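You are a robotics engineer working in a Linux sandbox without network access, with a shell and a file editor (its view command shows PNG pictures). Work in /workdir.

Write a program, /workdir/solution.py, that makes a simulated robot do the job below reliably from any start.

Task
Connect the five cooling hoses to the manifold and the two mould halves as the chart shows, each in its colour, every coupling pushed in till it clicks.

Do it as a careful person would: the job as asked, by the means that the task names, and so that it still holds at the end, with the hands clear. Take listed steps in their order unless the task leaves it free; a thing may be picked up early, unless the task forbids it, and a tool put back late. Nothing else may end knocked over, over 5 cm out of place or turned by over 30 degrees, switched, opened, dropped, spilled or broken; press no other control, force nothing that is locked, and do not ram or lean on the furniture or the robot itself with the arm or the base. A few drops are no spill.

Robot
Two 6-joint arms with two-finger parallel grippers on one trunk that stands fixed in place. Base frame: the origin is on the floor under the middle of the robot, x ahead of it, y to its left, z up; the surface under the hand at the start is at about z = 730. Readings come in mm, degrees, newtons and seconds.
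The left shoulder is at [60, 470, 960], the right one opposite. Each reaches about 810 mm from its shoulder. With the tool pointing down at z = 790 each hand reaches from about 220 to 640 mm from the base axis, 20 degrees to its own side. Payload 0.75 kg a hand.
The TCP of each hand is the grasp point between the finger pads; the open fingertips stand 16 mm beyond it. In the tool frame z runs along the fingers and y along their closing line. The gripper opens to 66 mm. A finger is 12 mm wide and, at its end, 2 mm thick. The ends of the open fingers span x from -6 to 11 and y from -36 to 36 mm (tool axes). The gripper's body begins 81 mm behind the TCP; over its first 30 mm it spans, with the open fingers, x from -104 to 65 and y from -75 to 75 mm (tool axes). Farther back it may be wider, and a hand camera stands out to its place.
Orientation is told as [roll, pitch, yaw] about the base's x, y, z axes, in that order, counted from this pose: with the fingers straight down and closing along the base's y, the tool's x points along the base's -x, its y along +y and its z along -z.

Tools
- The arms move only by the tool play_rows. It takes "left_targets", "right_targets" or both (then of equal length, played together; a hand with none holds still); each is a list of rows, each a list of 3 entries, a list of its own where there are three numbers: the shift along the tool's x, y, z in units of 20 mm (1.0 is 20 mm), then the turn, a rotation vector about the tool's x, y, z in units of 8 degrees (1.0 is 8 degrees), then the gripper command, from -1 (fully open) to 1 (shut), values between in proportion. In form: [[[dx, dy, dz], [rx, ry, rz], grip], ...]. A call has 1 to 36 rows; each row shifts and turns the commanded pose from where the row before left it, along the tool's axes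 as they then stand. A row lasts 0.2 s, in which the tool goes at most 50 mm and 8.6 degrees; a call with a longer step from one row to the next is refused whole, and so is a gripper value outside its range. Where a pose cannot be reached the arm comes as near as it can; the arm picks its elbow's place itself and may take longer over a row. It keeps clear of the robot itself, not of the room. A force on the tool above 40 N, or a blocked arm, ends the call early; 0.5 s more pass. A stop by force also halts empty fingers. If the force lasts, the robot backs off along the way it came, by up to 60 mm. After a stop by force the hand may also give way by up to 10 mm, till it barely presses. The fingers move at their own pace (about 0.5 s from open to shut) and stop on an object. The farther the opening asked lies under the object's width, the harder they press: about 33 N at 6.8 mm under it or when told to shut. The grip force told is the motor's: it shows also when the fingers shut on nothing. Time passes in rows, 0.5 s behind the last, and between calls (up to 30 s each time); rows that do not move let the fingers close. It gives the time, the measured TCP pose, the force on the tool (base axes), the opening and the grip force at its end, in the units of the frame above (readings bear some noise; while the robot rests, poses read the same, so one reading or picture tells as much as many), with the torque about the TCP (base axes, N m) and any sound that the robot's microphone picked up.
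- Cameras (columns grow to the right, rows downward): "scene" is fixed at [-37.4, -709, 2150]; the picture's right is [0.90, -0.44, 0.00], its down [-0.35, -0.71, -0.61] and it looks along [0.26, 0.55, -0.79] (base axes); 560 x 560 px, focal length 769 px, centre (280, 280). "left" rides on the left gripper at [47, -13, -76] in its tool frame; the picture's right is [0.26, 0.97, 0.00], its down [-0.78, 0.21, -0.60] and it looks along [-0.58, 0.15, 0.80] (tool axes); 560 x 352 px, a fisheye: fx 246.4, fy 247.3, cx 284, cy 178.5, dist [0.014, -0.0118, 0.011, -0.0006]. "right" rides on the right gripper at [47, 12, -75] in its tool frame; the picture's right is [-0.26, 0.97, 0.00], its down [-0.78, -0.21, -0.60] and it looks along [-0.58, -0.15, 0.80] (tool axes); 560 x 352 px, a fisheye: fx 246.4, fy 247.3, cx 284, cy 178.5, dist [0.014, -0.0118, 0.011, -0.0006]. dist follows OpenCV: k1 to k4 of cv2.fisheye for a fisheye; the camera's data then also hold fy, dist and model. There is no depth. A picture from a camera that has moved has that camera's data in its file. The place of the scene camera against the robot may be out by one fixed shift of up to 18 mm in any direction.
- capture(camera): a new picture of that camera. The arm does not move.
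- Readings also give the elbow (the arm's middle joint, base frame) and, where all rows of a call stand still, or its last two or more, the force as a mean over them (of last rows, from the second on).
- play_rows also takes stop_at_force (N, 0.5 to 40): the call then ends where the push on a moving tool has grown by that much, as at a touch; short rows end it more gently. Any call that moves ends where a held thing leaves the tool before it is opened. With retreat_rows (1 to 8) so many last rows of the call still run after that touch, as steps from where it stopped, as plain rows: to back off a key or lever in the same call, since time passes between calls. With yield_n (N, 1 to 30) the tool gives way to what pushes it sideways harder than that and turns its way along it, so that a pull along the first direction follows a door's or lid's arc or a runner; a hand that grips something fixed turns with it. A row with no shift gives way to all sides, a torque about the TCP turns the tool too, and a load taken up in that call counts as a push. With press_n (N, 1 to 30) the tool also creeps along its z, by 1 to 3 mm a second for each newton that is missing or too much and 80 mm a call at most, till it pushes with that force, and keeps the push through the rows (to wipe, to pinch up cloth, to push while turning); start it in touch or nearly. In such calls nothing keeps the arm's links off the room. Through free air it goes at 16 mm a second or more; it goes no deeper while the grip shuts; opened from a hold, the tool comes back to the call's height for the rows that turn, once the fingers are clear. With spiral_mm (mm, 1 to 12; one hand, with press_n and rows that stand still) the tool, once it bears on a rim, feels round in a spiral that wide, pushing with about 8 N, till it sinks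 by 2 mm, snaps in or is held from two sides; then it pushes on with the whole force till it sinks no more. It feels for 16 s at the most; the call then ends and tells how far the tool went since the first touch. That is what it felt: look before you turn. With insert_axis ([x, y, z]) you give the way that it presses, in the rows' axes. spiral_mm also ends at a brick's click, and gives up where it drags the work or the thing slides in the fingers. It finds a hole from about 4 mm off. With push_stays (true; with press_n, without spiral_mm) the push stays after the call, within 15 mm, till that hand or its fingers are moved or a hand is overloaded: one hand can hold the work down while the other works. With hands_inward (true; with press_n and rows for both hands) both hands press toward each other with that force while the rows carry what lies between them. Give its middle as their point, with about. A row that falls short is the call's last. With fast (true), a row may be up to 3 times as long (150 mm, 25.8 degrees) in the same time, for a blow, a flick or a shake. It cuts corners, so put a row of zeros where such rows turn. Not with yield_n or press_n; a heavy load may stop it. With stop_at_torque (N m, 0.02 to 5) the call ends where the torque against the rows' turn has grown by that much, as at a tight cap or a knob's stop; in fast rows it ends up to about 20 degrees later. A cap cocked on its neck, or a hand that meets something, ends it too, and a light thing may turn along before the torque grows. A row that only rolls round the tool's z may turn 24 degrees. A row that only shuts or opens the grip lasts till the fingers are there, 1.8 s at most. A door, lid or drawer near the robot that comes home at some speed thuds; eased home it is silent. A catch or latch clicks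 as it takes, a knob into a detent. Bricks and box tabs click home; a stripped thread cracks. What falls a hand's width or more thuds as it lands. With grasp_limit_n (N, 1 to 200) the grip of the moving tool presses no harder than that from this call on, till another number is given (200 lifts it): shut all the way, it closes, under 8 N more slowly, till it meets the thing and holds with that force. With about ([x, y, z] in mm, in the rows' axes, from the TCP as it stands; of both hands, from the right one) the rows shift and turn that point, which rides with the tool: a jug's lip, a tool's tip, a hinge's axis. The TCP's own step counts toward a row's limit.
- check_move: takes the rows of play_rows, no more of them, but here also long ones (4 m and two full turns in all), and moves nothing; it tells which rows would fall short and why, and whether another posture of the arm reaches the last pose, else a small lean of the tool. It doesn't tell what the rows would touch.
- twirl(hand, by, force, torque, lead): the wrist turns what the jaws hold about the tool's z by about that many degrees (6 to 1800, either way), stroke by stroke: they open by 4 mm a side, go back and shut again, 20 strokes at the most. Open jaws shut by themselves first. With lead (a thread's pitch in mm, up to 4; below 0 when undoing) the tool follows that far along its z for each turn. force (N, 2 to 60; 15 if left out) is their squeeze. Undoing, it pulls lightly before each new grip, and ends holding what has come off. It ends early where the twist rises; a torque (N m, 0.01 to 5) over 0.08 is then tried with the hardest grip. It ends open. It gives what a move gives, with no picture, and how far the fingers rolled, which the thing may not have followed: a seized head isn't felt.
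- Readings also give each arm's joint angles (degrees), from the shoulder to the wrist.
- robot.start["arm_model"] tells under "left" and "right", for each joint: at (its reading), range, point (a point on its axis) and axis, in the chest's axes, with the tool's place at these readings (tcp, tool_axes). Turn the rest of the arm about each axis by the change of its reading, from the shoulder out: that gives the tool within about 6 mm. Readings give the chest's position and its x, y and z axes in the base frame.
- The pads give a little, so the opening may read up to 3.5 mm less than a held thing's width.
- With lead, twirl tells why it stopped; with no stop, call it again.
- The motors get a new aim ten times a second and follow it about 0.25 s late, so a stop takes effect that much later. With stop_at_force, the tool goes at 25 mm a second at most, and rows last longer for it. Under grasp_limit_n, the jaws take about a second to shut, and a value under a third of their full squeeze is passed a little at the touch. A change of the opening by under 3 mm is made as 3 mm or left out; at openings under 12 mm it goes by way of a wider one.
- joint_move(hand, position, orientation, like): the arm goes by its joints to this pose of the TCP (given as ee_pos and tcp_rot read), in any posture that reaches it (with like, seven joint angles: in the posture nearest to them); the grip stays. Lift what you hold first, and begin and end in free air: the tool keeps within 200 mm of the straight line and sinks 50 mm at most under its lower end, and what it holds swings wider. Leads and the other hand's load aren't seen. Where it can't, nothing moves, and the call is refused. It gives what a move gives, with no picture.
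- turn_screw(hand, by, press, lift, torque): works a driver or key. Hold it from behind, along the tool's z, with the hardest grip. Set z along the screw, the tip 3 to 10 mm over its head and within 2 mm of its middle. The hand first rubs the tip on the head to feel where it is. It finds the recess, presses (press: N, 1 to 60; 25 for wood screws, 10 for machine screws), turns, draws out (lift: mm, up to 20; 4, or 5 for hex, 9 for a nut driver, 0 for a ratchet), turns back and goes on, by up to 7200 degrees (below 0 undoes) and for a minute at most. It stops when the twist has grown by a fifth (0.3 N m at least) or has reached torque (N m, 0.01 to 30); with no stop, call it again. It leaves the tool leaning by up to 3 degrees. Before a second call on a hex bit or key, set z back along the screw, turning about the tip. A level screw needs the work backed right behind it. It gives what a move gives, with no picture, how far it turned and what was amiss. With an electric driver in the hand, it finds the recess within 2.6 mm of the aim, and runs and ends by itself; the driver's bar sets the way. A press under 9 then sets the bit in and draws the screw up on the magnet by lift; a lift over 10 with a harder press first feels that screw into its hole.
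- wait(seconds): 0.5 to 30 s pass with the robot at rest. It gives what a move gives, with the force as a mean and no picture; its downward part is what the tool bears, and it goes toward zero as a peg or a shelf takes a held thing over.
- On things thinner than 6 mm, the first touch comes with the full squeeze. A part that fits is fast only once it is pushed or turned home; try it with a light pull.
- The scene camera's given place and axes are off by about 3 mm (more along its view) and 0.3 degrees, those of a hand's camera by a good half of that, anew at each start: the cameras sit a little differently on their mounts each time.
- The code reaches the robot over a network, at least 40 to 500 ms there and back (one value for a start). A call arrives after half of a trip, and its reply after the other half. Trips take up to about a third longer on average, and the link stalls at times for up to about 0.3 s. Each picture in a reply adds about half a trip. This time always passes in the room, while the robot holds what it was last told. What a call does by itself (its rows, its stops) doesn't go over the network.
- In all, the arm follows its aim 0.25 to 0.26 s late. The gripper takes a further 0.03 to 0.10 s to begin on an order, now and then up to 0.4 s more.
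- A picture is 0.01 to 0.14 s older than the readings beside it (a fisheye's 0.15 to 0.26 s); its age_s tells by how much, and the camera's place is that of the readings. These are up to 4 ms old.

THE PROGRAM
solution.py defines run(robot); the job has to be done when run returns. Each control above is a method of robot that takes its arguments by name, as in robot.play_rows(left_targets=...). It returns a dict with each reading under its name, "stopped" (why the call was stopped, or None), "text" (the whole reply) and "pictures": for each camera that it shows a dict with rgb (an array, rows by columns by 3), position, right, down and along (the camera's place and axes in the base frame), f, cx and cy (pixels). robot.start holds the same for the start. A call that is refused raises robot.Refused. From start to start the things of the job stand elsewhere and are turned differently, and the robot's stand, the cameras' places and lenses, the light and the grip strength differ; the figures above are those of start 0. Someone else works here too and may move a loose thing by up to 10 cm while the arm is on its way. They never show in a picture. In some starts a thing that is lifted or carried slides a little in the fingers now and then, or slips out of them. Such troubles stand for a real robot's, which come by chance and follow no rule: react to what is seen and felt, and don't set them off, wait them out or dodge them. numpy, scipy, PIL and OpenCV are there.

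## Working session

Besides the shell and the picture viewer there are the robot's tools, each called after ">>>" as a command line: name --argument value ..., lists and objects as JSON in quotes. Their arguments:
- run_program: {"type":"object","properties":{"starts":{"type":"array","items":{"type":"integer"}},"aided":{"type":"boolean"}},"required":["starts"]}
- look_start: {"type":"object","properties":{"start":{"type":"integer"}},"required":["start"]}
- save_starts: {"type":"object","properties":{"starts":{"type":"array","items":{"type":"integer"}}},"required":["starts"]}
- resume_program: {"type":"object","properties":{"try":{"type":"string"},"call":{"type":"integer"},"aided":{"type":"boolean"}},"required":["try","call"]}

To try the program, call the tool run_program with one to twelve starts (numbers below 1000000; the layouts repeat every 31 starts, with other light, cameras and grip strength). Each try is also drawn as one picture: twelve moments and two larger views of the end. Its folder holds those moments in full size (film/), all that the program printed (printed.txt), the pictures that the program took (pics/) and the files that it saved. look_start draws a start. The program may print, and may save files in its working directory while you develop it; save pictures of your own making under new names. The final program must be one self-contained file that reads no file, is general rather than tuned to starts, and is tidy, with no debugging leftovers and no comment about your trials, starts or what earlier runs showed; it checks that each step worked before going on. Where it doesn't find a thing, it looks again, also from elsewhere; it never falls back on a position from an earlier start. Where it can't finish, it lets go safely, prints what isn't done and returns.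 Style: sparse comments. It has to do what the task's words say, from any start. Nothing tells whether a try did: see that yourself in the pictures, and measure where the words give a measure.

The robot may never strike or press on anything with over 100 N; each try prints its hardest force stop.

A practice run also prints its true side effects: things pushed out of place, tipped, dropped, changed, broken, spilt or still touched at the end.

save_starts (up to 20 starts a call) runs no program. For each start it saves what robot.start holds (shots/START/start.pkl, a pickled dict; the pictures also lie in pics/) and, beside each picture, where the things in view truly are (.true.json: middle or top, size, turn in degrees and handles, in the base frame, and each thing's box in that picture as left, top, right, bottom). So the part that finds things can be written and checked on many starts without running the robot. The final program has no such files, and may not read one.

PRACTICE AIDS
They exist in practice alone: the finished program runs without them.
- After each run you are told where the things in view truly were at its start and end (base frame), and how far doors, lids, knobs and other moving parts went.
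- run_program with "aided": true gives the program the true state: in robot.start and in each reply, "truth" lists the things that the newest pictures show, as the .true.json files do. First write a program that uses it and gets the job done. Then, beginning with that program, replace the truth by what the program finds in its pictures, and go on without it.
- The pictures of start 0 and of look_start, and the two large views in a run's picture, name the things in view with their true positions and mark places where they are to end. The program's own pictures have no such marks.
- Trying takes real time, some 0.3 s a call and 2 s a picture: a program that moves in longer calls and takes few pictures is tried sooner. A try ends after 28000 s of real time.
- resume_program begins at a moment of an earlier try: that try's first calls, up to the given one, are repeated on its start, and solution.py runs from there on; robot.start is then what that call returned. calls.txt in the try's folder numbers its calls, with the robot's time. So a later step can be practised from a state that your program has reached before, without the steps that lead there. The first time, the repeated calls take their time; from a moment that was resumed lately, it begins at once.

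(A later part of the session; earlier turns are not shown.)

```bash
cd /workdir && cat src/e_see.py
```

```text
# ---------------------------------------------------------------- couplings

@dataclass(eq=False)
class Coupling:
    colour: str
    centre: np.ndarray
    axis: np.ndarray
    match: float = 1.
    socket: str = None

    def at(self, along):
        return self.centre + np.multiply.outer(along, self.axis)

    def echoes(self, other):
        """Whether this is only another coupling, taken to be at a wrong depth."""
        gap = self.centre - other.centre
        return norm(gap) < 13 or norm(gap) < 32 and gap[2] > 7

    def is_near(self, other, distance, degrees):
        return norm(self.centre - other.centre) < distance and self.axis @ other.axis > np.cos(np.radians(degrees))


def seated_in(socket):
    return Coupling(COLOUR_AT[socket], SOCKETS[socket] - SEATED * AHEAD, AHEAD, socket=socket)


class CouplingFit:
    """Fits the outline of a coupling to the pixels around a guess, in one picture or several."""
    # Tip, sleeve, collar, ferrule and hose: their ends along the axis, their radius and whether they are brass.
    PARTS = ((12, 24, 4.1, 1), (-12, 12, 7.8, 0), (-16, -12, 6.4, 1), (-24, -16, 5, 1), (-60, -24, 4, 0))
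    POWERS = (1, 2, 1, 1, 1)

    def __init__(self, views, guess, margin=10., blur=1.):
        self.guess, self.bloom = guess, 0.
        own = COLOURS.index(guess.colour)
        rows = [np.zeros((0, 10))]
        for view in views:
            distance = norm(guess.centre - view.p)
            pixel = distance / view.f[0]
            stride = max(1, int(blur / pixel))
            ends = view.project(guess.at([-32 - margin, 26 + margin]))
            low = np.maximum(ends.min(0) - (9 + margin) / pixel, 0).astype(int)
            high = np.maximum(ends.max(0) + (9 + margin) / pixel, 0).astype(int)
            window = np.s_[low[1]:high[1]:stride, low[0]:high[0]:stride]
            rays, maps = view.rays(view.grid[window].reshape(-1, 2)), view.maps[window].reshape(-1, 3)
            seen, plain = maps[:, [own, BRASS]], view.plain[window].reshape(-1, 3)
            covered = np.delete(maps * plain, [own, BRASS], 1).max(1)
            weight = self._in_sight(view.free[window].ravel(), seen) * np.maximum(plain[:, own], seen[:, 1]) * (1 - .9 * covered)
            weight = weight * (view.depth[window].ravel() > distance - 12) * (stride * pixel) ** 2 * min(1, 260 / distance) ** 2
            s, t, _ = self._polar(view.p, rays, guess.centre, guess.axis)
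            keep = (weight > 0) & (t < 9 + margin) & (s > -32 - margin) & (s < 30 + margin)
            rows.append(np.c_[np.tile(view.p, (len(rays), 1)), rays, seen, weight, np.full(len(rays), pixel)][keep])
        rows = np.vstack(rows)
        self.origins, self.rays, self.seen = rows[:, :3], rows[:, 3:6], rows[:, 6:8]
        self.weight, self.blur = rows[:, 8], np.hypot(rows[:, 9], blur)
        self.colours = (np.ones((2, 2)) if own == BRASS else np.eye(2))[[part[3] for part in self.PARTS]]

    def _in_sight(self, free, seen):
        return free

    def _colours(self, covers):
        return self.colours

    @staticmethod
    def _polar(origins, rays, centre, axis):
        """Where rays pass an axis: how far along it, how far off it, and the cosine between them."""
        offset, cosine = origins - centre, rays @ axis
        sine2 = np.maximum(1 - cosine ** 2, .02)
        along = (offset @ axis - cosine * (offset * rays).sum(-1)) / sine2
        return along, np.abs((offset * cross(rays, axis)).sum(-1)) / np.sqrt(sine2), cosine

    def _draw(self, centre, axis, blur):
        s, t, cosine = self._polar(self.origins, self.rays, centre, axis)
        t, sine = np.maximum(t - self.bloom, 0), np.sqrt(np.maximum(1 - cosine ** 2, .02))
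        covers = []
        for back, front, radius, _ in self.PARTS:
            inside = np.minimum(s - back, front - s) * sine + np.sqrt(np.maximum(radius ** 2 - t ** 2, 0)) * np.abs(cosine)
            covers.append(ramp(radius - t, -blur, blur) * ramp(inside, -blur, blur))
        covers = np.array(covers)
        clear = 1 - covers + 1e-6
        before = np.where(cosine < 0, np.cumprod(clear, 0), np.cumprod(clear[::-1], 0)[::-1]) / clear
        return covers * before, s, t

    def _misses(self, centre, axis, blur):
        covers = self._draw(centre, axis, blur)[0]
        return ((covers.T @ self._colours(covers) - self.seen) * np.sqrt(self.weight)[:, None]).ravel()

    def solve(self, spread, turn_spread, axes=np.eye(3)):
        """The best fit, held to the guess by spreads along the given axes and in yaw and rise."""
        guess = self.guess
        side = unit(cross(axes[:, 2], guess.axis))
        turns = np.radians([side, cross(guess.axis, side)])
        prior, steps = np.diag(2 / np.r_[spread, turn_spread] ** 2), np.array([.3, .3, .3, 1, 1])

        def placed(x):
            return guess.centre + axes @ x[:3], unit(guess.axis + x[3:] @ turns)

        x = np.zeros(5)
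        for widen in (3, 1.2, 0):
            for _ in range(8):
                misses = self._misses(*placed(x), self.blur + widen)
                J = np.array([self._misses(*placed(x + step), self.blur + widen) - misses for step in np.diag(steps)]).T / steps
                change = np.linalg.solve(J.T @ J + prior, J.T @ misses + prior @ x)
                x = x - np.clip(change, -15 * steps, 15 * steps)
                if np.abs(change / steps).max() < .4 + widen / 2:
                    break
        centre, axis = placed(x)
        return replace(guess, centre=centre, axis=axis, match=self.match(centre, axis))

    def match(self, centre, axis):
        """From 0 to 1: how well the tip, the wide sleeve, the ferrule and the hose are all there."""
        (tip, sleeve, collar, ferrule, hose), s, t = self._draw(centre, axis, self.blur)
        own, brass = self.seen.T
        beyond = (1 - tip - sleeve) * ramp(s, 25, 28) * ramp(t, 5, 3)

        def share(part, there, prior):
            part = part ** 2 * self.weight
            return (part @ there + 6 * prior) / (part.sum() + 6)

        self.shares = [share(tip, brass, .5) / .65, share(sleeve * (t > 4.5), own, .4) / .75, share(collar + ferrule, brass, .4) / .55,
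                       share(hose * (s > -36), own, .6) / .75, share(beyond, 1 - .7 * own, .8) / .95]
        return float(np.prod(np.minimum(self.shares, 1) ** self.POWERS) + .01 * np.sum(self.shares))


class HeldFit(CouplingFit):
    """The same for a coupling between the fingers. Its tip mirrors the block ahead, and so may have any colour."""
    POWERS = (0, 2, 1, 1, 1)

    def _in_sight(self, free, seen):
        return np.maximum(free, ramp(seen.max(1), .7, 1))

    def _colours(self, covers):
        tip = covers[0] ** 2 * self.weight
        return np.vstack([(tip @ self.seen + self.colours[0]) / (tip.sum() + 1), self.colours[1:]])


class SeatedFit(CouplingFit):
    """The same for a coupling in a socket, leaving out the pixels of the socket's ring."""
    POWERS = (0, 1, 1, 1, 0)

    def __init__(self, views, guess):
        super().__init__(views, guess, blur=.6)
        on_face = self.origins - self.rays * self.origins[:, :1] / self.rays[:, :1]
        self.weight = self.weight * (norm(on_face - SOCKETS[guess.socket]) > RING_RADIUS + 3)
        self.bloom = .35 * (guess.colour == 'yellow')


# ---------------------------------------------------------------- the hoses on the table

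@dataclass(eq=False)
class Hose:
    """A hose's line runs from its first end to its second. Ends that are not seen are missing."""
    colour: str
    ends: list
    line: np.ndarray
    sure: bool = True

    def fine_line(self):
        return ndi.zoom(self.line, (3, 1), order=1)

    def distance(self):
        """How far from the sockets' face the hose lies."""
        return -self.line[:, 0].mean()

    def lies_on(self, other):
        gaps, nearest = cKDTree(other.fine_line()[:, :2]).query(self.fine_line()[:, :2])
        crossing = np.abs(np.arange(len(gaps)) - gaps.argmin()) < 8
        return gaps.min() < 6 and np.mean(self.fine_line()[crossing, 2] - other.fine_line()[nearest[crossing], 2]) > 0

    def loose_ends(self):
        return [end for end in self.ends if not end.socket]

    def sockets(self):
        return [end.socket for end in self.ends if end.socket]

    def end(self, which):
        return self.ends[which] if which < len(self.ends) else None

    def line_from(self, which):
        return self.line[::-1] if which else self.line


class Survey:
    """Several pictures fused into a grid that tells how likely each colour is at each place."""
    LOW, STEP, SHAPE = np.array([-312, -730, 4]), np.array([3, 3, 4]), (130, 315, 27)
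    STRIDE = 10.

    def __init__(self, views):
        self.views = views
        self.margins = {}
        points = (np.indices(self.SHAPE).reshape(3, -1).T * self.STEP + self.LOW).astype(np.float32)
        total, weight = np.zeros((2, len(points), 3), np.float32)
        for view in views:
            local = (points - view.p.astype(np.float32)) @ view.R.astype(np.float32)
            pixels, distance = view.pixels(local), norm(local)
            sight = (sample(view.depth, pixels) > distance - 4) * np.minimum(1, 260 / distance) ** 2
            loose = view.maps * view.plain
            known = view.free[..., None] * view.plain * (1 - .8 * np.minimum(loose.sum(2, keepdims=True) - loose, 1))
            total += sample(view.maps * known, pixels) * sight[:, None]
            weight += sample(known, pixels) * sight[:, None]
        self.grid = ((total + .08 * .3) / (weight + .08)).T.reshape(3, *self.SHAPE)
        self.grid[:, block_distance(points).reshape(self.SHAPE) < 0] = 0

    def at(self, channel, points):
        index = (points - self.LOW) / self.STEP
        index[..., 2] = index[..., 2].clip(0, self.SHAPE[2] - 1)
        return ndi.map_coordinates(self.grid[channel], np.moveaxis(index, -1, 0), order=1, cval=.3)

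    def couplings(self, colour):
        """Loose couplings of a colour, the best match first."""
        own = COLOURS.index(colour)
        places = np.argwhere(self.grid[own, :, :, 1:7] > .55) * self.STEP + self.LOW + 4 * UP
        places = places[box_distance(places, *KEEP_OUT[0]) > 0]
        axes = heading(np.arange(0, 180, 15))
        sides = cross(UP, axes)

        def there(channel, s, t):
            return self.at(channel, places[:, None] + s * axes + t * sides)

        wide = np.minimum(there(own, 6, 6) + there(own, -6, 6), there(own, 6, -6) + there(own, -6, -6)) / 2
        ending = 1 - .7 * np.minimum(there(own, 32, 0), there(own, -32, 0))
        scores = wide * ending * np.sqrt((there(BRASS, 17, 0) + .05) * (there(BRASS, -17, 0) + .05))
        best, axes = scores.max(1) * (1 - places[:, 2] / 150), axes[scores.argmax(1)]
        found = []
        self.tried = []
        for _ in range(10 if len(places) else 0):
            n = best.argmax()
            if best[n] < .12:
                break
            fits = [CouplingFit(self.views, Coupling(colour, places[n], way * axes[n]), blur=1.5).solve([8, 8, 8], [20, 12])
                    for way in (1, -1)]
            fit = max(fits, key=lambda fit: fit.match)
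            self.tried.append((best[n], places[n], fit, min(f.match for f in fits)))
            best[(norm(places[:, :2] - places[n, :2]) < 12) | (fit.match > .7) & (norm(places[:, :2] - fit.centre[:2]) < 14)] = 0
            found.append(fit)
        found.sort(key=lambda fit: -fit.match)
        return [fit for n, fit in enumerate(found)
                if fit.match > .25 and fit.centre[2] < 34 and not any(fit.echoes(better) for better in found[:n])]

    def trace(self, start, others, claimed=None, share=1):
        """Follows a hose for its length from a coupling. Gives cost and line to each other coupling, and to None."""
        own, count = COLOURS.index(start.colour), round(share * HOSE_LENGTH[start.colour] / self.STRIDE)
        turns = np.array(list(product((0, -5, 5, -12, 12, -23, 23), (0, -8, 8, -20, 20))), float)
        bending = (turns ** 2).sum(1) / 350
        places = start.at(-HALF_COUPLING)[None]
        angles, costs = np.array([[yaw_of(-start.axis), rise_of(-start.axis)]]), np.zeros(1)
        lines = places[:, None]
        best = {}
        for step in range(1, count + 3):
            parent = np.repeat(np.arange(len(places)), len(turns))
            angles = (angles[:, None] + turns).reshape(-1, 2)
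            ahead = places[parent] + self.STRIDE * heading(*angles.T)
            ahead[:, 2] = np.maximum(ahead[:, 2], HOSE_RADIUS)
            moves = ahead - places[parent]
            angles[:, 1] = rise_of(moves)
            there = (self.at(own, ahead) + self.at(own, ahead - moves / 2)) / 2
            if claimed:
                there = np.minimum(there, .15 + ramp(claimed.query(ahead, distance_upper_bound=10)[0], 5, 10))
            height = np.minimum(ahead[:, 2], 40) / 300 + 3 * ramp(ahead[:, 2], 105, 125)
            costs = (costs[:, None] + bending).ravel() - 1.5 * np.log(.03 + .97 * there) + height
            order = np.argsort(costs)[:6000]
            cells = np.round(np.c_[ahead[order] / [2.5, 2.5, 4], angles[order] / [10, 16]]).astype(np.int64)
            keep = order[np.sort(np.unique(cells @ (1000 ** np.arange(5)), return_index=True)[1])[:500]]
            places, angles, costs = ahead[keep], angles[keep], costs[keep]
            lines = np.concatenate([lines[parent[keep]], places[:, None]], 1)
            if step == count:
                best[None] = costs[0], lines[0]
            for other in others if step >= count - 2 else ():
                gap = other.at(-HALF_COUPLING) - places
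                along = gap @ other.axis
                astray = norm(gap - along[:, None] * other.axis)
                excess = (step - count) * self.STRIDE + along
                total = (costs * count / step + (astray / 3) ** 2 + (along / 8) ** 2 + (excess / 7) ** 2
                         + 15 * (1 - heading(*angles.T) @ other.axis))
                if total.min() < best.get(other, [np.inf])[0]:
                    best[other] = total.min(), lines[total.argmin()]
        return best

    @staticmethod
    def joined(a, b, there, back):
        """The cost of a hose between two couplings, and that hose. Where both traces lose it, its middle is bridged."""
        (cost_a, from_a), (cost_b, from_b) = there[None], back[None]
        n = len(from_a) // 4
        bridge = curve(from_a[n], from_a[n] - from_a[0], from_b[n], from_b[n] - from_b[0], len(from_a) - 2 * n)
        bridging = max(cost_a, cost_b) + 60 + max(norm(bridge[0] - bridge[-1]) - Survey.STRIDE * len(bridge), 0)
        options = there[b], (back[a][0], back[a][1][::-1]), (bridging, np.vstack([from_a[:n], bridge, from_b[:n][::-1]]))
        cost, line = min(options, key=lambda option: option[0])
        return cost, Hose(a.colour, [a, b], line)

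    def strays(self, colour, known):
        """A hose that shows no coupling, if the known ones leave a stretch of its colour over."""
        own = COLOURS.index(colour)
        claimed = cKDTree(np.vstack([hose.fine_line() for hose in known] + [self.LOW]) * [1, 1, 0])
        places = np.argwhere(self.grid[own, :, :, :18] > .8) * self.STEP + self.LOW
        places = places[(box_distance(places[:, :2], *TABLE_TOP) < -10) & (claimed.query(places * [1, 1, 0])[0] > 20)]
        if len(places) < 100:
            return []
        densest = places[cKDTree(places).query_ball_point(places, 50, return_length=True).argmax()]
        near = places[norm(places - densest) < 25]
        axis = heading(yaw_of(np.linalg.eigh(np.cov(near[:, :2].T))[1][:, 1]))
        there, back = (self.trace(Coupling(colour, near.mean(0) + HALF_COUPLING * way, way), [], share=.6)[None][1] for way in (axis, -axis))
        there, back = (half[:1 + np.argmax(np.cumsum(self.at(own, half.copy()) - .5))] for half in (there, back))
        line = np.vstack([there[::-1], back[1:]])
        if np.sum(claimed.query(line * [1, 1, 0])[0] > 10) < max(12, .6 * len(line)):
            return []
        return [Hose(colour, [], line if line[0, 0] > line[-1, 0] else line[::-1], False)]

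    def hoses(self, colour, plugged, earlier):
        """The hoses of a colour: the pairing of couplings that their lines and the earlier hoses bear out best."""
        hoses, ends, count = [], [], 0
        for _, *sockets in (link for link in CHART if link[0] == colour):
            seated = [seated_in(socket) for socket in sockets if socket in plugged]
            if len(seated) == 2:
                hoses.append(self.joined(*seated, *(self.trace(a, [b]) for a, b in (seated, seated[::-1])))[1])
            else:
                ends, count = ends + seated, count + 1
        if not count:
            return hoses
        ends += self.couplings(colour)[:2 * count + 1 - len(ends)]
        traces = {end: self.trace(end, [other for other in ends if other is not end]) for end in ends}
        before = [end for hose in earlier for end in hose.loose_ends() if end.colour == colour]
        unmoved = {end for end in ends if any(end.is_near(old, 10, 20) for old in before)}
        costs = {Hose(colour, [end], traces[end][None][1]): traces[end][None][0] + 8 for end in ends}
        for a, b in combinations(ends, 2):
            if not b.socket:
                cost, hose = self.joined(a, b, traces[a], traces[b])
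                costs[hose] = cost - 6 * ({a, b} <= unmoved)
        options = []
        for choice in (choice for n in range(count + 1) for choice in combinations(costs, n)):
            used = [end for hose in choice for end in hose.ends]
            if len(set(used)) == len(used):
                unused = sum(500 if end.socket else 30 * end.match + 100 * end.match ** 6 for end in ends if end not in used)
                options.append((sum(map(costs.get, choice)) + unused + 16 * (count - len(choice)), choice))
        options.sort(key=lambda option: option[0])
        self.margins[colour] = [round(o[0]) for o in options[:3]]
        hoses += options[0][1]
        for hose in options[0][1]:
            hose.sure = all(hose in choice for cost, choice in options if cost < options[0][0] + 5)
            twins = [other.fine_line() for other in hoses if other is not hose and len(other.ends) > 1]
            if len(hose.ends) < 2 and twins:
                hose.line = self.trace(hose.ends[0], [], cKDTree(twins[0]))[None][1]
        return hoses + (self.strays(colour, hoses) if len(options[0][1]) < count else [])
```

```bash
cd /workdir && cat src/a_geo.py src/d_arm.py
```

```text
"""Connects the five cooling hoses of the cup mould as its chart shows.

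Lengths are in mm. Unless told otherwise, places are in the mould's frame: the origin is on the
table under socket A, x runs into the sockets, y to the left along their row and z up.
"""
from collections import Counter
from contextlib import suppress
from dataclasses import dataclass, replace
from functools import lru_cache
from itertools import combinations, islice, product

import cv2
import numpy as np
from scipy import ndimage as ndi
from scipy.spatial import cKDTree
from scipy.spatial.transform import Rotation

SIDES = ('left', 'right')
AHEAD, LEFT, UP = np.eye(3)
TOOL_DOWN = np.diag([-1., 1., -1.])
JOINTS = [0, 1, 3, 4, 5, 6]
TABLE_HEIGHT = 730.

CHART = (('blue', 'A', '1'), ('red', 'B', '3'), ('blue', '2', 'C'), ('red', '4', 'F'), ('yellow', 'D', 'E'))
COLOUR_AT = {socket: colour for colour, *sockets in CHART for socket in sockets}
COLOURS = ('red', 'blue', 'yellow')
BRASS = COLOURS.index('yellow')
HOSE_LENGTH = {'red': 420., 'blue': 420., 'yellow': 250.}
HOSE_RADIUS = 4.
SLEEVE_RADIUS = 8.
HALF_COUPLING = 24.
SEATED = 12.
LATCH_DEPTH = 14.

SOCKET_HEIGHT = 46.
RING_RADIUS = 10.
MOUTH = np.array([-1., 0., -.4])
SOCKETS = {name: np.array([0., -along, SOCKET_HEIGHT])
           for name, along in zip('AB1234CDEF', (0, 44, 146, 190, 234, 278, 368, 412, 456, 500))}
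SOCKET_PAINT = ['grey'] * 2 + ['blue'] * 2 + ['red'] * 2 + ['grey'] * 4
BLOCKS = (('grey', (1, -87, 0), (106, 43, 86)), ('blue', (1, -212, 0), (60, -113, 86)),
          ('red', (1, -311, 0), (60, -212, 86)), ('grey', (1, -530, 0), (106, -338, 86)),
          ('grey', (35, -500, 86), (100, -368, 122)))
KEEP_OUT = (((-300, -1000, 0), (300, -685, 55)), ((135, -700, 0), (300, 100, 400)))
ROBOT_STAND = (-500, -1000, 0), (175, 1000, 838)
TABLE_EDGE = -263.
TABLE_TOP = (-255, -660), (0, 165)
LAY_DOWN = (-225, -600), (-60, 110)
TRAVEL_HEIGHT = 175.
CARRY_HEIGHT = 85.

# Poses of the left and the right hand: x, y, z, yaw, pitch, roll.
PARKED = {'left': np.array([-220, 110, 215, 0, 0, 0.]), 'right': np.array([-220, -800, 215, 0, 0, 0.])}
SURVEY_STOPS = np.array([[(-237, -125, 185, -20, 10, 10), (-238, -470, 185, 32, 27, 0)],
                         [(-96, -20, 185, -5, -25, -15), (-236, -378, 185, 0, 27, 5)],
                         [(-60, -105, 185, -10, 0, -18), (-95, -475, 185, -5, -25, 20)],
                         [(-238, -190, 185, -20, 20, 0), (-104, -570, 185, 20, -26, 0)]], float)
CHECK_STOPS = [(side, sockets, np.array([-5, y, 135, 0, 0, 0.]))
               for side, sockets, y in (('left', 'AB1', -60), ('left', '1234', -200), ('right', 'CDEF', -445))]

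# Sections of a finger: tool z, half width along x, inner and outer face beyond the half opening.
FINGER = np.array([(20, 6, 0, 2), (0, 13, 1, 7), (-20, 19, 2, 15), (-35, 24, 3, 21),
                   (-50, 27, 4, 24), (-62, 22, 4, 24), (-77, 21, 4, 24)], float)
FINGER_TIP = FINGER[0, 0]
HELD_POINT = np.array([0., 0., 14.])


# ---------------------------------------------------------------- geometry

def norm(v):
    return np.linalg.norm(v, axis=-1)


def unit(v):
    return v / (norm(v)[..., None] + 1e-12)


def cross(a, b):
    return np.stack([a[..., 1] * b[..., 2] - a[..., 2] * b[..., 1],
                     a[..., 2] * b[..., 0] - a[..., 0] * b[..., 2],
                     a[..., 0] * b[..., 1] - a[..., 1] * b[..., 0]], -1)


def rot(w):
    return cv2.Rodrigues(np.asarray(w, float))[0]


def rotvec(R):
    return Rotation.from_matrix(R).as_rotvec()


def heading(yaw, rise=0.):
    yaw, rise = np.broadcast_arrays(np.radians(yaw), np.radians(rise))
    return np.stack([np.cos(yaw) * np.cos(rise), np.sin(yaw) * np.cos(rise), np.sin(rise)], -1)


def yaw_of(v):
    return np.degrees(np.arctan2(v[..., 1], v[..., 0]))


def rise_of(v):
    return np.degrees(np.arcsin(np.clip(unit(v)[..., 2], -1, 1)))


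def wrap(degrees):
    return (degrees + 180) % 360 - 180


def ramp(v, low, high):
    return np.clip((v - low) / (high - low), 0, 1)


def curve(a, from_a, b, from_b, count):
    """Points of a smooth curve from a to b that leaves each along a given vector."""
    t = np.linspace(0, 1, count)[:, None]
    return (1 - t) ** 2 * (a * (1 + 2 * t) + 3 * t * from_a) + t ** 2 * (b * (3 - 2 * t) + 3 * (1 - t) * from_b)


def box_distance(points, low, high):
    outside = np.maximum(np.subtract(low, points), points - np.asarray(high))
    return norm(np.maximum(outside, 0)) + np.minimum(outside.max(-1), 0)


def block_distance(points):
    return np.min([box_distance(points, low, high) for _, low, high in BLOCKS], 0)


def finger_points(opening, sections=FINGER):
    """Outline points in the tool frame, by finger and section."""
    return np.array([[[(x, side * (opening / 2 + y), z) for x in np.linspace(-half, half, 5) for y in (inner, outer)]
                      for z, half, inner, outer in sections] for side in (-1, 1)])


def tool_frame(pose):
    """The TCP's place and axes for a pose: x, y, z of the held point, then yaw, pitch and roll."""
    yaw, pitch, roll = np.radians(pose[3:])
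    R = rot(UP * yaw) @ rot(AHEAD * roll) @ rot(-LEFT * pitch) @ TOOL_DOWN
    return pose[:3] - R @ HELD_POINT, R


def pose_of(p, R):
    yaw, roll, nod = Rotation.from_matrix(R @ TOOL_DOWN).as_euler('ZXY', degrees=True)
    return np.r_[p + R @ HELD_POINT, yaw, -nod, roll]


def moved(pose, shift):
    return pose + np.r_[shift, 0, 0, 0]


class Chain:
    """Kinematics of one arm in the base frame, from the robot's own description."""

    def __init__(self, model, chest):
        self.at = np.radians(np.array(model['at'])[JOINTS])
        self.limits = np.radians(np.array(model['range'])[JOINTS].T + [[1], [-1]])
        self.points = np.array(model['point'])[JOINTS] + chest
        self.axes = unit(np.array(model['axis'])[JOINTS])
        self.p = np.array(model['tcp']) + chest
        self.R = Rotation.from_matrix(np.array(model['tool_axes']).T).as_matrix()
        self.shoulder, elbow, wrist = self.points[[1, 2, 4]]
        links, forward = np.array([elbow - self.shoulder, wrist - elbow]), cross(self.axes[1], UP)
        lifts = np.arctan2(links[:, 2], links @ forward)
        self.links = norm(links)
        self.wrist = (wrist - self.p) @ self.R
        self.arm_at = np.array([np.radians(yaw_of(forward)) * self.axes[0, 2], -lifts[0], lifts[0] - lifts[1]])
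        basis = np.array([self.axes[3], self.axes[4], cross(self.axes[3], self.axes[4])]).T
        self.basis = Rotation.from_matrix(basis).as_matrix()
        self.wrist_at = np.arctan2(-self.axes[5] @ self.basis[:, 2], self.axes[5] @ self.basis[:, 0])

    def frames(self, q):
        R, t, axes, points = np.eye(3), np.zeros(3), [], []
        for a, c, turn in zip(self.axes, self.points, q - self.at):
            axes.append(R @ a)
            points.append(R @ c + t)
            Ri = rot(a * turn)
            t = t + R @ (c - Ri @ c)
            R = R @ Ri
        return R @ self.p + t, R @ self.R, np.array(axes), np.array(points)

    def fk(self, q):
        return self.frames(q)[:2]

    def _arm_angles(self, d):
        upper, fore = self.links
        reach = np.clip(norm(d), 100, upper + fore - 3)
        lift = np.arctan2(d[2], np.hypot(*d[:2])) + np.arccos((upper ** 2 + reach ** 2 - fore ** 2) / (2 * upper * reach))
        bend = np.arccos((reach ** 2 - upper ** 2 - fore ** 2) / (2 * upper * fore))
        return np.array([np.arctan2(d[1], d[0]) * self.axes[0, 2], -lift, bend])

    def spare_reach(self, p, R):
        return sum(self.links) - norm(p + R @ self.wrist - self.shoulder)

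    def ik(self, p, R, like=None):
        """Joints for a pose, or as near as the arm reaches, with the wrist nearest to like."""
        turns = self._arm_angles(p + R @ self.wrist - self.shoulder) - self.arm_at
        upper = rot(self.axes[0] * turns[0]) @ rot(self.axes[1] * (turns[1] + turns[2]))
        M = self.basis.T @ upper.T @ R @ self.R.T @ self.basis @ rot(LEFT * self.wrist_at)
        wrist = np.array([np.arctan2(M[1, 0], -M[2, 0]), np.arccos(np.clip(M[0, 0], -1, 1)), np.arctan2(M[0, 1], M[0, 2])])
        both = self.at[3:] + [wrist, wrist * [1, -1, 1] + [np.pi, 0, np.pi]] - LEFT * self.wrist_at
        near = np.zeros(3) if like is None else like[3:]
        both = near + (both - near + np.pi) % (2 * np.pi) - np.pi
        return np.r_[self.at[:3] + turns, both[np.abs(both - near)[:, 0].argmin()]]

    def well_within_limits(self, q):
        return np.minimum(q - self.limits[0], self.limits[1] - q).min() > np.radians(4)


# ---------------------------------------------------------------- moving the arms

class Setback(Exception):
    """A step did not work and has to be planned anew."""


class Arm:
    """One arm. Its aim leads the joints by their friction, their sag and any wanted push."""
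    FRICTION = np.radians([.22, .52, .28, .06, .04, .08])
    STIFFNESS = np.array([100, 250, 230, 40, 130, 35.])
    MOST_LEAD = np.radians(6.6)

    def __init__(self, side, calibration, reply):
        self.side, self.calibration, self.chain = side, calibration, calibration.chains[side]
        self.grip, self.laden = -1., False
        self.camera, self.farther = None, 0.
        self.read(reply)
        self.aim, self.sag, self.lean = self.q, np.zeros(6), np.zeros(6)

    def read(self, reply):
        axes = Rotation.from_euler('xyz', reply[self.side + '_tcp_rot'], degrees=True).as_matrix() @ TOOL_DOWN
        self.told = np.array(reply[self.side + '_ee_pos'], float), axes
        coarse = np.radians(np.array(reply[self.side + '_joint angles'])[JOINTS])
        fine = self.chain.ik(*self.told, coarse)
        self.q = fine if np.abs(fine - coarse).max() < .005 else coarse
        self.opening = reply[self.side + '_gripper_width']
        self.force = np.array(reply[self.side + '_contact_force'])

    def pose(self):
        return pose_of(*self.calibration.tool(self.side, self.q))

    def joints(self, pose, like=None):
        """The joint readings at which the tool truly has this pose."""
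        p, R = self.calibration.to_base(*tool_frame(pose))
        q = self.chain.ik(p, R, like)
        return q - self.calibration.offsets(self.side, q)

    def spare_reach(self, pose):
        return self.chain.spare_reach(*self.calibration.to_base(*tool_frame(pose)))

    def path(self, poses, start=None, q=None, pace=18):
        """Joints along straight lines through the poses."""
        q = self.q if q is None else q
        if start is None:
            start = self.pose()
            start[3] = poses[0][3] + wrap(start[3] - poses[0][3])
        path = []
        for a, b in zip([start, *poses], poses):
            for t in np.linspace(0, 1, int(max(norm(b[:3] - a[:3]) / pace, np.abs(b - a)[3:].max() / 5)) + 2)[1:]:
                q = self.joints(a + t * (b - a), q)
                path.append(q)
        return path

    def give(self, force, q):
        """How far the joints yield to a force with which the held point pushes."""
        p, R, axes, points = self.chain.frames(q)
        return cross(axes, p + R @ HELD_POINT - points) @ force / 1000 / self.STIFFNESS

    def hardest_push(self, q):
        """The push toward the sockets beyond which the arm would count as blocked."""
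        return self.MOST_LEAD / np.abs(self.give(AHEAD, q)).max()

    def rows(self, path, force):
        rows, last, give = [], self.q, self.give(force, self.q)
        for q in path:
            goal = np.clip(q, *self.chain.limits)
            going = np.abs(goal - last) > np.radians(.04)
            self.lean = np.where(going, np.sign(goal - last), self.lean)
            last = np.where(going, goal, last)
            rows += self._rows_to(goal + self.sag + self.lean * self.FRICTION + give)
        return rows

    def _rows_to(self, aim):
        (a, A), (b, B) = self.chain.fk(self.aim), self.chain.fk(aim)
        turn = np.degrees(rotvec(A.T @ B))
        if norm(b - a) > 42 or norm(turn) > 8 or np.abs(aim - self.aim).max() > np.radians(12):
            return self._rows_to((self.aim + aim) / 2) + self._rows_to(aim)
        self.aim = aim
        return [[((b - a) @ A / 20).tolist(), (turn / 8).tolist(), self.grip]]

    def still(self, count):
        return [[[0, 0, 0], [0, 0, 0], self.grip]] * count

    def learn_sag(self):
        self.sag = np.clip(self.aim - self.q - self.lean * self.FRICTION, -.15, .15)


class Rig:
    """The robot with both arms and their cameras."""

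    def __init__(self, robot):
        self.robot = robot
        chest = np.array(robot.start['chest position'])
        self.calibration = Calibration({side: Chain(robot.start['arm_model'][side], chest) for side in SIDES})
        self.arms = [Arm(side, self.calibration, robot.start) for side in SIDES]
        self.clicked = False
        self.plugged = set()

    def other(self, arm):
        return self.arms[arm is self.arms[0]]

    def _listen(self, reply):
        self.clicked |= any(sound in str(reply.get('heard')) for sound in ('snap', 'click'))

    def _send(self, rows):
        length = max(map(len, rows.values()))
        rows = {arm.side + '_targets': own + arm.still(length - len(own)) for arm, own in rows.items()}
        for first in range(0, length, 36):
            try:
                reply = self.robot.play_rows(**{name: own[first:first + 36] for name, own in rows.items()})
                stopped = reply['stopped']
            except self.robot.Refused as refusal:
                reply, stopped = self.robot.wait(seconds=.5), str(refusal)
            self._listen(reply)
            for arm in self.arms:
                arm.read(reply)
                if stopped and arm.side + '_targets' in rows:
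                    arm.aim = arm.q
            if stopped:
                raise Setback(stopped)

    def play(self, paths, force=np.zeros(3), free=True, rest=1):
        """Plays paths of joints for one arm or both; free says that nothing is being touched."""
        self._send({arm: arm.rows(path, force) + arm.still(rest) for arm, path in paths.items()})
        for arm in paths if free else ():
            arm.learn_sag()

    def move(self, arm, *poses, pace=18, **how):
        self.play({arm: arm.path(poses, pace=pace)}, **how)

    def swing(self, poses):
        """Takes hands to poses by the joints' shortest way, high over the table."""
        self.play({arm: list(np.linspace(arm.q, arm.joints(pose), 3)[1:]) for arm, pose in poses.items()}, rest=2)

    def settle(self, arm, pose, within=1., tries=3):
        for _ in range(tries):
            if norm(arm.pose()[:3] - pose[:3]) < within:
                return
            self.move(arm, pose)

    def jaws(self, arm, opening):
        arm.grip = float(np.clip(1 - opening / 33, -1, 1))
        self._send({arm: arm.still(1)})

    def look(self, arm, *taken):
        reply = self.robot.capture(camera=arm.side)
        self._listen(reply)
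        view = View(reply['pictures'][arm.side], arm.told, arm.opening)
        arm.camera = view.mount[0]
        view.sockets = self.calibration.observe(view, arm.side, arm.q, self.plugged | set(taken))
        return view.mind_blocks()
```

```bash
cd /workdir && cat src/b_view.py src/c_cal.py src/y_log.py src/z_run.py; cat t18.py t19.py st5.py
```

```text
# ---------------------------------------------------------------- pictures

class View:
    """A hand camera's picture, its colour maps and where it was taken."""

    def __init__(self, data, tool, opening):
        self.f = np.array([data['f'], data.get('fy', data['f'])], float)
        self.c = np.array([data['cx'], data['cy']], float)
        self.k = data['dist']
        axes = Rotation.from_matrix(np.array([data['right'], data['down'], data['along']]).T).as_matrix()
        self.mount = (data['position'] - tool[0]) @ tool[1], tool[1].T @ axes
        self.p, self.R = self.mount
        height, width = data['rgb'].shape[:2]
        self.grid = np.dstack(np.meshgrid(np.arange(width), np.arange(height)))
        self.free = self._free_of_fingers(opening)
        self._colour_maps(data['rgb'])

    def _bend(self, t):
        t2, k = t * t, self.k
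        return 1 + t2 * (k[0] + t2 * (k[1] + t2 * (k[2] + t2 * k[3])))

    def pixels(self, Q):
        r = np.hypot(Q[..., 0], Q[..., 1]) + 1e-9
        t = np.minimum(np.arctan2(r, Q[..., 2]), 1.6)
        return Q[..., :2] * (t * self._bend(t) / r)[..., None] * self.f + self.c

    def project(self, points):
        return self.pixels((points - self.p) @ self.R)

    def rays(self, uv):
        x = (uv - self.c) / self.f
        t = r = norm(x) + 1e-9
        for _ in range(3):
            t = r / self._bend(t)
        return np.concatenate([x * (np.sin(t) / r)[..., None], np.cos(t)[..., None]], -1) @ self.R.T

    def on_level(self, uv, height):
        d = self.rays(uv)
        return self.p + d * ((height - self.p[2]) / np.minimum(d[..., 2:], -1e-3))

    def _free_of_fingers(self, opening):
        hidden = (norm((self.grid - self.c) / self.f) > 1.09).astype(np.uint8)
        for finger in np.round(self.project(finger_points(opening))).astype(np.int32):
            for a, b in zip(finger, finger[1:]):
                cv2.fillConvexPoly(hidden, cv2.convexHull(np.vstack([a, b])), 1)
        return cv2.dilate(hidden, cv2.getStructuringElement(cv2.MORPH_ELLIPSE, (11, 11))) == 0

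    def _colour_maps(self, rgb):
        """How red, blue and yellow each pixel is, with the greys balanced. Brass counts as yellow."""
        image = cv2.GaussianBlur(rgb.astype(np.float32), (0, 0), .6)
        some = image[::3, ::3][self.free[::3, ::3]]
        grey = some[(some.max(1) < 245) & (some.min(1) > 50) & (some.min(1) > .72 * some.max(1))]
        if len(grey) > 200:
            image *= 1 / np.median(grey / grey.mean(1, keepdims=True), 0)
        r, g, b = cv2.split(image)
        self.light = np.maximum(np.maximum(r, g), b)
        scale = self.light + 25
        hue = (g - b) / np.maximum(r - b, 8)
        warm = ramp((r - b) / scale, .1, .42) * ramp(hue, 1.7, 1.3)
        golden = ramp(hue, .25, .5)
        blue = ramp((b - r) / scale, .12, .42) * ramp((b - g) / scale, 0, .1)
        maps = np.dstack([warm * (1 - golden), blue, warm * golden])
        filled = cv2.morphologyEx(maps, cv2.MORPH_CLOSE, cv2.getStructuringElement(cv2.MORPH_ELLIPSE, (9, 9)))
        self.maps = np.where(rgb.max(2, keepdims=True) > 245, filled, maps)
        self.gold = (np.minimum(r, g) - b) / scale

    def mind_blocks(self):
        """Notes how far off the blocks are at each pixel, and how well each colour can be told there."""
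        steps = 1 / (self.rays(self.grid[::2, ::2]) + 1e-9)
        depth, painted = np.full(steps.shape[:2], 2000.), np.zeros(steps.shape)
        for paint, low, high in BLOCKS:
            a, b = (low - self.p) * steps, (high - self.p) * steps
            near, far = np.minimum(a, b).max(-1), np.maximum(a, b).min(-1)
            hit = (0 < near) & (near < np.minimum(far, depth))
            depth[hit], painted[hit] = near[hit], [paint == colour for colour in COLOURS]
        size = self.light.shape[::-1]
        self.depth = cv2.resize(cv2.erode(depth, np.ones((3, 3))).astype(np.float32), size)
        painted = cv2.resize(cv2.dilate(painted, np.ones((7, 7))).astype(np.float32), size)
        self.plain = 1 - painted
        return self

    def rings(self):
        """Brass rings in the picture: middle, long diameter and the paint around them."""
        contours, tree = cv2.findContours((self.gold > .2).astype(np.uint8), cv2.RETR_CCOMP, cv2.CHAIN_APPROX_NONE)
        ellipses = [fitted_ellipse(c) for c in contours]
        found = []
        for ellipse, (_, _, _, parent) in zip(ellipses, tree[0] if contours else ()):
            if ellipse is None or (parent >= 0 and ellipses[parent] is not None):
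                continue
            middle, axes = ellipse
            if parent >= 0:
                axes = axes * 1.9
            turns = heading(np.arange(0, 360, 30))[:, :2] @ axes
            inside, rim = sample(self.light, middle[None])[0], sample(self.light, middle + .75 * turns)
            if inside > .75 * np.percentile(rim, 70) or np.mean(sample(self.gold, middle + .75 * turns) > .12) < .7:
                continue
            red, blue = np.mean(sample(self.maps, middle + 1.45 * turns) > .5, 0)[:2]
            paint = 'grey' if max(red, blue) < .4 else 'red' if red > blue else 'blue'
            found.append((middle, 2 * norm(axes).max(), paint))
        return found


def fitted_ellipse(contour):
    if len(contour) < 20:
        return None
    middle, (short, long), turn = cv2.fitEllipse(contour)
    if short < 3 or short < .35 * long or abs(cv2.contourArea(contour) / (np.pi * short * long / 4) - 1) > .06:
        return None
    return np.array(middle), heading([turn, turn + 90])[:, :2] * [[short / 2 + .4], [long / 2 + .4]]


def sample(image, uv):
    """Bilinear values of an image at pixels; zero outside it."""
    flat = uv.reshape(-1, 2).astype(np.float32)
    padded = np.pad(flat, ((0, -len(flat) % 256), (0, 0))).reshape(-1, 256, 2)
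    values = cv2.remap(image, padded, None, cv2.INTER_LINEAR)
    return values.reshape(-1, *image.shape[2:])[:len(flat)].reshape(uv.shape[:-1] + image.shape[2:])


# ---------------------------------------------------------------- where the arms truly are

class Calibration:
    """Kalman filter on the socket rings for the mould's place and each arm's errors.

    An arm has lasting joint offsets, offsets that fade as its posture changes, and a camera mount.
    """
    LASTING = np.radians([1, 1, 1, 2.5, 2.5, 4])
    FADING = np.radians([.2, .3, .3, .4, .4, .5])
    MOUNT = np.r_[np.radians([.15] * 3), [1.2] * 3]
    RINGS = np.array(list(SOCKETS.values()))

    def __init__(self, chains):
        self.chains = chains
        self.x = np.zeros(40)
        self.x[2] = TABLE_HEIGHT
        self.P = np.diag(np.r_[60, 60, 4, np.radians(4), np.tile(np.r_[self.LASTING, self.FADING, self.MOUNT], 2)] ** 2)
        self.found = False
        self.seen_at = {side: chains[side].at for side in SIDES}
        self.sightings = dict.fromkeys(SIDES, 0)

    @staticmethod
    def part(side, which):
        first = 4 + 18 * SIDES.index(side) + 6 * which
        return np.arange(first, first + 6)

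    def kept(self, side, q):
        return np.exp(-np.abs(q - self.seen_at[side]).max() / np.radians(20))

    def offsets(self, side, q, x=None):
        x = self.x if x is None else x
        return x[self.part(side, 0)] + x[self.part(side, 1)] * self.kept(side, q)

    def to_base(self, p, R):
        turn = rot(UP * self.x[3])
        return p @ turn.T + self.x[:3], turn @ R

    def tool(self, side, q, x=None):
        x = self.x if x is None else x
        p, R = self.chains[side].fk(q + self.offsets(side, q, x))
        turn = rot(UP * x[3])
        return (p - x[:3]) @ turn, turn.T @ R

    def place(self, view, side, q, x=None):
        x = self.x if x is None else x
        p, R = view.tool = self.tool(side, q, x)
        mount = x[self.part(side, 2)]
        view.p, view.R = p + R @ (view.mount[0] + mount[3:]), R @ rot(mount[:3]) @ view.mount[1]
        return view

    def observe(self, view, side, q, taken):
        """Learns from the rings of the empty sockets in a picture and places it. Gives the sockets seen."""
        fading, keep = self.part(side, 1), .9 * self.kept(side, q)
        self.x[fading] *= keep
        self.P[fading] *= keep
        self.P[:, fading] *= keep
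        self.P[fading, fading] += (1 - keep ** 2) * self.FADING ** 2
        self.seen_at[side] = q
        rings, pairs = view.rings(), {}
        if self.found or self._first_guess(self.place(view, side, q), rings):
            x = self.x
            for _ in range(4):
                pixels, H = self._linearise(view, side, q, x)
                pixels = pixels + H @ (self.x - x)
                pairs = self._match(view, rings, pixels, H, taken)
                if not pairs:
                    break
                H = H[list(pairs)].reshape(-1, len(x))
                gain = self.P @ H.T @ np.linalg.inv(H @ self.P @ H.T + np.eye(len(H)) * .7 ** 2)
                x = self.x + gain @ np.ravel([rings[i][0] - pixels[j] for j, i in pairs.items()])
            if pairs:
                self.x, self.P = x, self.P - gain @ H @ self.P
                self.P = (self.P + self.P.T) / 2
                self.found = True
                self.sightings[side] += len(pairs) > 1
        self.place(view, side, q)
        return [list(SOCKETS)[j] for j in pairs]

    def _first_guess(self, view, rings):
        """Places the mould roughly by two rings on the same half of the manifold."""
        for a, b in combinations(rings, 2):
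            if a[2] == b[2] != 'grey':
                p, q = view.on_level(np.array([a[0], b[0]]), SOCKET_HEIGHT)
                if abs(abs(p[1] - q[1]) - 44) < 14 and abs(p[0] - q[0]) < 20:
                    self.x[:2] += ((p + q) / 2 - self.RINGS[SOCKET_PAINT.index(a[2])] + 22 * LEFT)[:2]
                    return True
        return False

    def _linearise(self, view, side, q, x):
        H = np.zeros((len(self.RINGS), 2, len(x)))
        pixels = self.place(view, side, q, x).project(self.RINGS)
        for i in np.r_[0:4, self.part(side, 0), self.part(side, 2)]:
            H[..., i] = (self.place(view, side, q, x + 1e-4 * np.eye(len(x))[i]).project(self.RINGS) - pixels) / 1e-4
        H[..., self.part(side, 1)] = H[..., self.part(side, 0)]
        self.place(view, side, q, x)
        return pixels, H

    def _match(self, view, rings, pixels, H, taken):
        """The jointly most likely pairing of sockets with rings, if it is clearly the best."""
        size = 2 * RING_RADIUS * view.f[0] / norm(self.RINGS - view.p)
        allowed = [(j, i) for j, socket in enumerate(SOCKETS) for i, ring in enumerate(rings)
                   if socket not in taken and ring[2] == SOCKET_PAINT[j] and .75 < ring[1] / size[j] < 1.45]
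        H = H.reshape(-1, len(self.x))
        options = {}
        for seed in allowed:
            mean, cov = pixels.ravel().copy(), H @ self.P @ H.T + np.eye(len(H)) * .8 ** 2
            pairs, gain, left = {}, 0., [seed]
            while left:
                misses = [rings[i][0] - mean[2 * j:2 * j + 2] for j, i in left]
                spreads = [cov[2 * j:2 * j + 2, 2 * j:2 * j + 2] for j, _ in left]
                costs = [miss @ np.linalg.solve(S, miss) for miss, S in zip(misses, spreads)]
                n = int(np.argmin(costs))
                if costs[n] > 20:
                    break
                j, pairs[left[n][0]] = left[n]
                gain += 11 - costs[n] / 2 - np.log(np.linalg.det(spreads[n])) / 2
                K = cov[:, 2 * j:2 * j + 2] @ np.linalg.inv(spreads[n])
                mean, cov = mean + K @ misses[n], cov - K @ cov[2 * j:2 * j + 2]
                left = [(j, i) for j, i in allowed if j not in pairs and i not in pairs.values()]
            options[frozenset(pairs.items())] = gain
        ranked = sorted(options, key=options.get, reverse=True)
        if not ranked or options[ranked[0]] < 5:
            return {}
        rivals = [options[other] for other in ranked[1:] if not other & ranked[0]]
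        return {} if rivals and rivals[0] > options[ranked[0]] - 4 else dict(ranked[0])

# ---- development only
import pickle, sys, time, traceback, copy
np.set_printoptions(linewidth=200, suppress=True, precision=1)
LOG = []; OUT = []; STATE = {}; RESUME = None
def pr(*a):
    if not OUT: OUT.append(open('out.txt', 'w'))
    print(STATE.get('n', 0), *a, file=OUT[0], flush=True)
class Spy:
    def __init__(s, robot):
        s.r = robot; s.start = RESUME['start'] if RESUME else robot.start; s.Refused = robot.Refused
        STATE['n'] = RESUME['base'] if RESUME else 0
        LOG.append(('start', {}, s.start, dict(base=STATE['n'], cal=RESUME and RESUME['cal'])))
    def __getattr__(s, name):
        def f(**k):
            o = getattr(s.r, name)(**k); STATE['n'] += 1
            job = STATE['job']; rig = job.rig
            if 'truth' in o and name == 'capture': STATE['truth'] = o['truth']
            o2 = dict(o); o2.pop('text', None)
            if name == 'capture':
                o2['pictures'] = {c: {**d, 'rgb': cv2.imencode('.png', d['rgb'])[1]} for c, d in o['pictures'].items()}
            elif o['stopped'] or o.get('heard'): pr('   **', o['stopped'], o.get('heard'))
            STATE['reply'] = o if name != 'capture' else STATE.get('reply')
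            LOG.append((name, k if name == 'capture' else {n: len(v) if isinstance(v, list) else v for n, v in k.items()}, o2,
                        dict(tag=STATE.get('tag'), cal=copy.deepcopy({n: v for n, v in vars(rig.calibration).items() if n != 'chains'}), job=dict(plugged=copy.copy(job.plugged), vain_rounds=job.vain_rounds),
                             arms={a.side: dict(lean=a.lean, aim=a.aim, sag=a.sag, grip=a.grip, laden=a.laden, camera=a.camera, farther=a.farther) for a in rig.arms})))
            if STATE['n'] % 100 == 0: save()
            return o
        return f
def save(): pickle.dump(LOG, open('log.pkl', 'wb'))
def begin(robot):
    job = STATE['job'] = Job(Spy(robot))
    if RESUME:
        vars(job.rig.calibration).update(copy.deepcopy(RESUME['cal'])); vars(job).update(RESUME['job'] or {}); job.rig.plugged = job.plugged
        for a in job.rig.arms: vars(a).update(RESUME['arms'][a.side])
    return job
def truth_near(p):
    cal = STATE['job'].rig.calibration
    T = [((np.array(t['centre']) - cal.x[:3]) @ rot(UP * cal.x[3]), t['tilt'], t['centre']) for t in STATE.get('truth') or [] if t['name'].endswith('coupling')]
    if T:
        t = min(T, key=lambda t: norm(t[0] - p)); return 'TRUE %s tilt %s' % (t[0] - p, t[1])
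    return ''
def tag(name):
    STATE['k'] = STATE.get('k', 0) + (name == 'survey'); STATE['tag'] = '%s_%d' % (name, STATE['k'])
    return 'cpu %.0f' % time.process_time()
def show(job):
    sv = job.survey
    pr('survey', STATE['k'], sv.margins, 'cpu %.0f' % time.process_time())
    for h in job.hoses:
        if len(h.sockets()) < 2: pr('  ', h.colour, h.sure, *['%s %.0f m%.2f' % (e.socket or e.centre, yaw_of(e.axis), e.match) for e in h.ends], h.line[-1] if len(h.ends) < 2 else '')
    out = []
    for c, *ss in CHART:
        for s in ss:
            if s in job.plugged:
                f = SeatedFit(sv.views, seated_in(s)).solve([3, 3, 3], [2, 2]); out.append('%s %s %.2f' % (s, f.centre - SOCKETS[s], f.match))
    if out: pr('   seated', *out)
    g = np.moveaxis(sv.grid[..., :2].max(-1), 0, -1); k = 3
    im = np.clip(g @ np.array([[0, 0, 255], [255, 60, 0], [0, 255, 255]], np.float32), 0, 255).astype(np.uint8)
    im = cv2.resize(im[::-1, ::-1], None, fx=k, fy=k)
    px = lambda p: np.int32((np.array(sv.SHAPE[:2]) - .5 - (p[..., :2] - sv.LOW[:2]) / 3) * k)[..., ::-1]
    for h in job.hoses:
        cv2.polylines(im, [px(h.line)], False, dict(red=(180, 180, 255), blue=(255, 220, 150), yellow=(255, 255, 255))[h.colour], 2 if len(h.sockets()) == 2 else 1)
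        for a in h.ends: cv2.arrowedLine(im, tuple(px(a.at(-24))), tuple(px(a.at(24))), (255, 0, 255), 2)
    cv2.imwrite('top%02d.png' % STATE['k'], im)
def run(robot):
    job = begin(robot); job.ROUNDS = 28
    try:
        pr('END', job.work(), sorted(job.plugged))
    except Exception: pr(traceback.format_exc())
    finally: save()
exec(open('t5.py').read().split("if __name__")[0])
A=[r for r in pickle.load(open('/tmp/att.pkl','rb'))]
def fit(r,v,spread=(5,1.5,.3),turn=(.3,8)):
    p,R=v.tool; t=np.radians(r['pitch']); ax=np.array([-np.cos(t),0,np.sin(t)])
    seen=Coupling(r['colour'],p+R@r['taken'],R@ax); axes=np.c_[seen.axis,R[:,1],cross(seen.axis,R[:,1])]
    F=HeldFit([v],seen,blur=.6); s=F.solve(spread,turn,axes)
    return F,s,seen
if __name__=='__main__':
  ims=[];names=[]
  for a in sys.argv[1:]:
    run,c=a.split(':'); r=[r for r in A if r['run']==run and r['hcall']==int(c)][0]
    L=rawlog(run); v=view_at(L,int(c)); F,s,g=fit(r,v); print(a,np.round(F.shares,2).tolist(),'%.2f'%s.match,(s.centre-g.centre)@g.axis,rise_of(s.axis)-rise_of(g.axis))
    u=v.project(g.centre).astype(int); w=np.s_[u[1]-50:u[1]+60,u[0]-35:u[0]+35]; k=4
    big=lambda im: cv2.resize(im[w],None,fx=k,fy=k,interpolation=cv2.INTER_NEAREST)
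    im=big(np.clip(v.rgb[...,::-1]*1.6,0,255).astype(np.uint8)); m=big(mapim(v)); m[big((v.plain[...,COLOURS.index(r['colour'])]<.5).astype(np.uint8))>0,1]=90
    for cp,col in((g,(0,255,0)),(s,(255,0,255))):
        for t in(-24,-12,12,24):
            q=((v.project(cp.at(t))-u+[35,50]+.5)*k).astype(int); cv2.circle(im,tuple(q),2,col,-1); cv2.circle(m,tuple(q),2,col,-1)
    ims.append(np.hstack([im,m])); names.append(a)
  mont(ims,3,'v/a.png',names)
exec(open('t18.py').read().split("if __name__=='__main__':\n  ims")[0])
import os
if not os.path.exists('/tmp/hv.pkl'):
    D=[];last=None
    for r in A:
        if r['run']!=last: L=rawlog(r['run']); last=r['run']
        v=view_at(L,r['hcall']); del v.grid,v.light,v.gold,v.cal,v.arm,v.rgb,v.truth; v.maps=v.maps.astype(np.float16); v.plain=v.plain.astype(np.float16); D.append(vars(v))
    pickle.dump(D,open('/tmp/hv.pkl','wb'))
D=pickle.load(open('/tmp/hv.pkl','rb')); grid=np.dstack(np.meshgrid(np.arange(560),np.arange(352)))
def run(**k):
    out={}
    for r,d in zip(A,D):
        v=View.__new__(View); vars(v).update(d); v.grid=grid; v.maps=v.maps.astype(np.float32); v.plain=v.plain.astype(np.float32)
        F,s,g=fit(r,v,**k); c,ax,_=r['htrue']
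        e=c+24*ax+[2,0,-1]-(s.at(24)-SOCKETS[r['socket']])
        ray=unit(s.at(24)-v.p); up=unit(cross(ray,v.tool[1][:,1]))
        out.setdefault((r['colour'],r['socket'] in '1234'),[]).append([s.match,rise_of(s.axis)-rise_of(ax),(s.centre-g.centre)@g.axis,e@up,e@ray,e@v.tool[1][:,1]])
    for k,o in sorted(out.items()): o=np.array(o); print(k,len(o),'m min %.2f'%o[:,0].min(),'pitch,along,up,ray,y',o[:,1:].mean(0),o[:,1:].std(0),np.abs(o[:,1]).max().round(1))
for k in (dict(),dict(turn=(.3,3)),dict(turn=(.3,1.5))): print(k); run(**k)
import sys,re,glob,pickle,numpy as np
np.set_printoptions(linewidth=220,suppress=True,precision=1)
SY=dict(zip('AB1234CDEF',(0,44,146,190,234,278,368,412,456,500)))
n=lambda s:[float(x) for x in re.findall(r'-?\d+\.?\d*',s)]
rows=[]
for pat in sys.argv[1:]:
  for run in sorted(glob.glob('runs/'+pat+'*')):
    if run.endswith('029_start68'): continue
    L=pickle.load(open(run+'/log.pkl','rb')); base=L[0][3]['base']
    x=L[-1][3]['cal']['x']; org=np.array([min((461,511,561),key=lambda a:abs(a-x[0])),min((372,422),key=lambda a:abs(a-x[1])),775.])
    def true(i,colour,socket):
        T=L[i-base][2].get('truth')
        if not T: return None
        s=org-[0,SY[socket],0]
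        c=min((t for t in T if t['name']==colour+' hose coupling'),key=lambda t:np.linalg.norm(np.array(t['centre'])-s+[55,0,5]))
        ce=np.array(c['centre']); h=min((np.array(p) for t in T if t['name']==colour+' hose' for p in t['corners']),key=lambda p:np.linalg.norm(p-ce+[24,0,0]))
        ax=(ce-h)/24; 
        t=np.radians(c['tilt']-90)
        return ce-s, np.array([np.cos(t),ax[1],np.sin(t)]), ax
    cur=None
    for l in open(run+'/out.txt'):
        w=l.split()
        if len(w)<2: continue
        if w[1]=='PLUG': cur=dict(run=run[5:],colour=w[2],socket=w[3],arm=w[4]); k=0; att=None
        if w[1] in('SHIFT','survey','RESEAT'): cur=None
        if not cur: continue
        if w[1]=='held':
            v=n(l); att=dict(cur,k=k,hcall=int(w[0]),held=np.array(v[1:4]),taken=np.array(v[4:7]),ang=np.array(v[7:9]),pitch=v[9],m=v[10],htrue=true(int(w[0]),cur['colour'],cur['socket']),hnow=np.array(n(l.split('now')[1])[:3]),ok=None,push=[],org=org); k+=1
        if w[1]=='rings': att.update(call=int(w[0]),rings=l.count("'")//2,est=np.array(n(l.split(']')[1])[:3]),true=true(int(w[0]),cur['colour'],cur['socket']))
        if w[1]=='near': att['near']=np.array(n(l)[1:4])
        if w[1]=='touch': att['touch']=np.array(n(l)[1:4]); att['ok']=True; rows.append(att)
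        if w[1]=='push' and att: att['push'].append(n(l)[1:5])
        if w[1]=='missed': att['ok']=False
pickle.dump(rows,open('/tmp/att.pkl','wb'))
```

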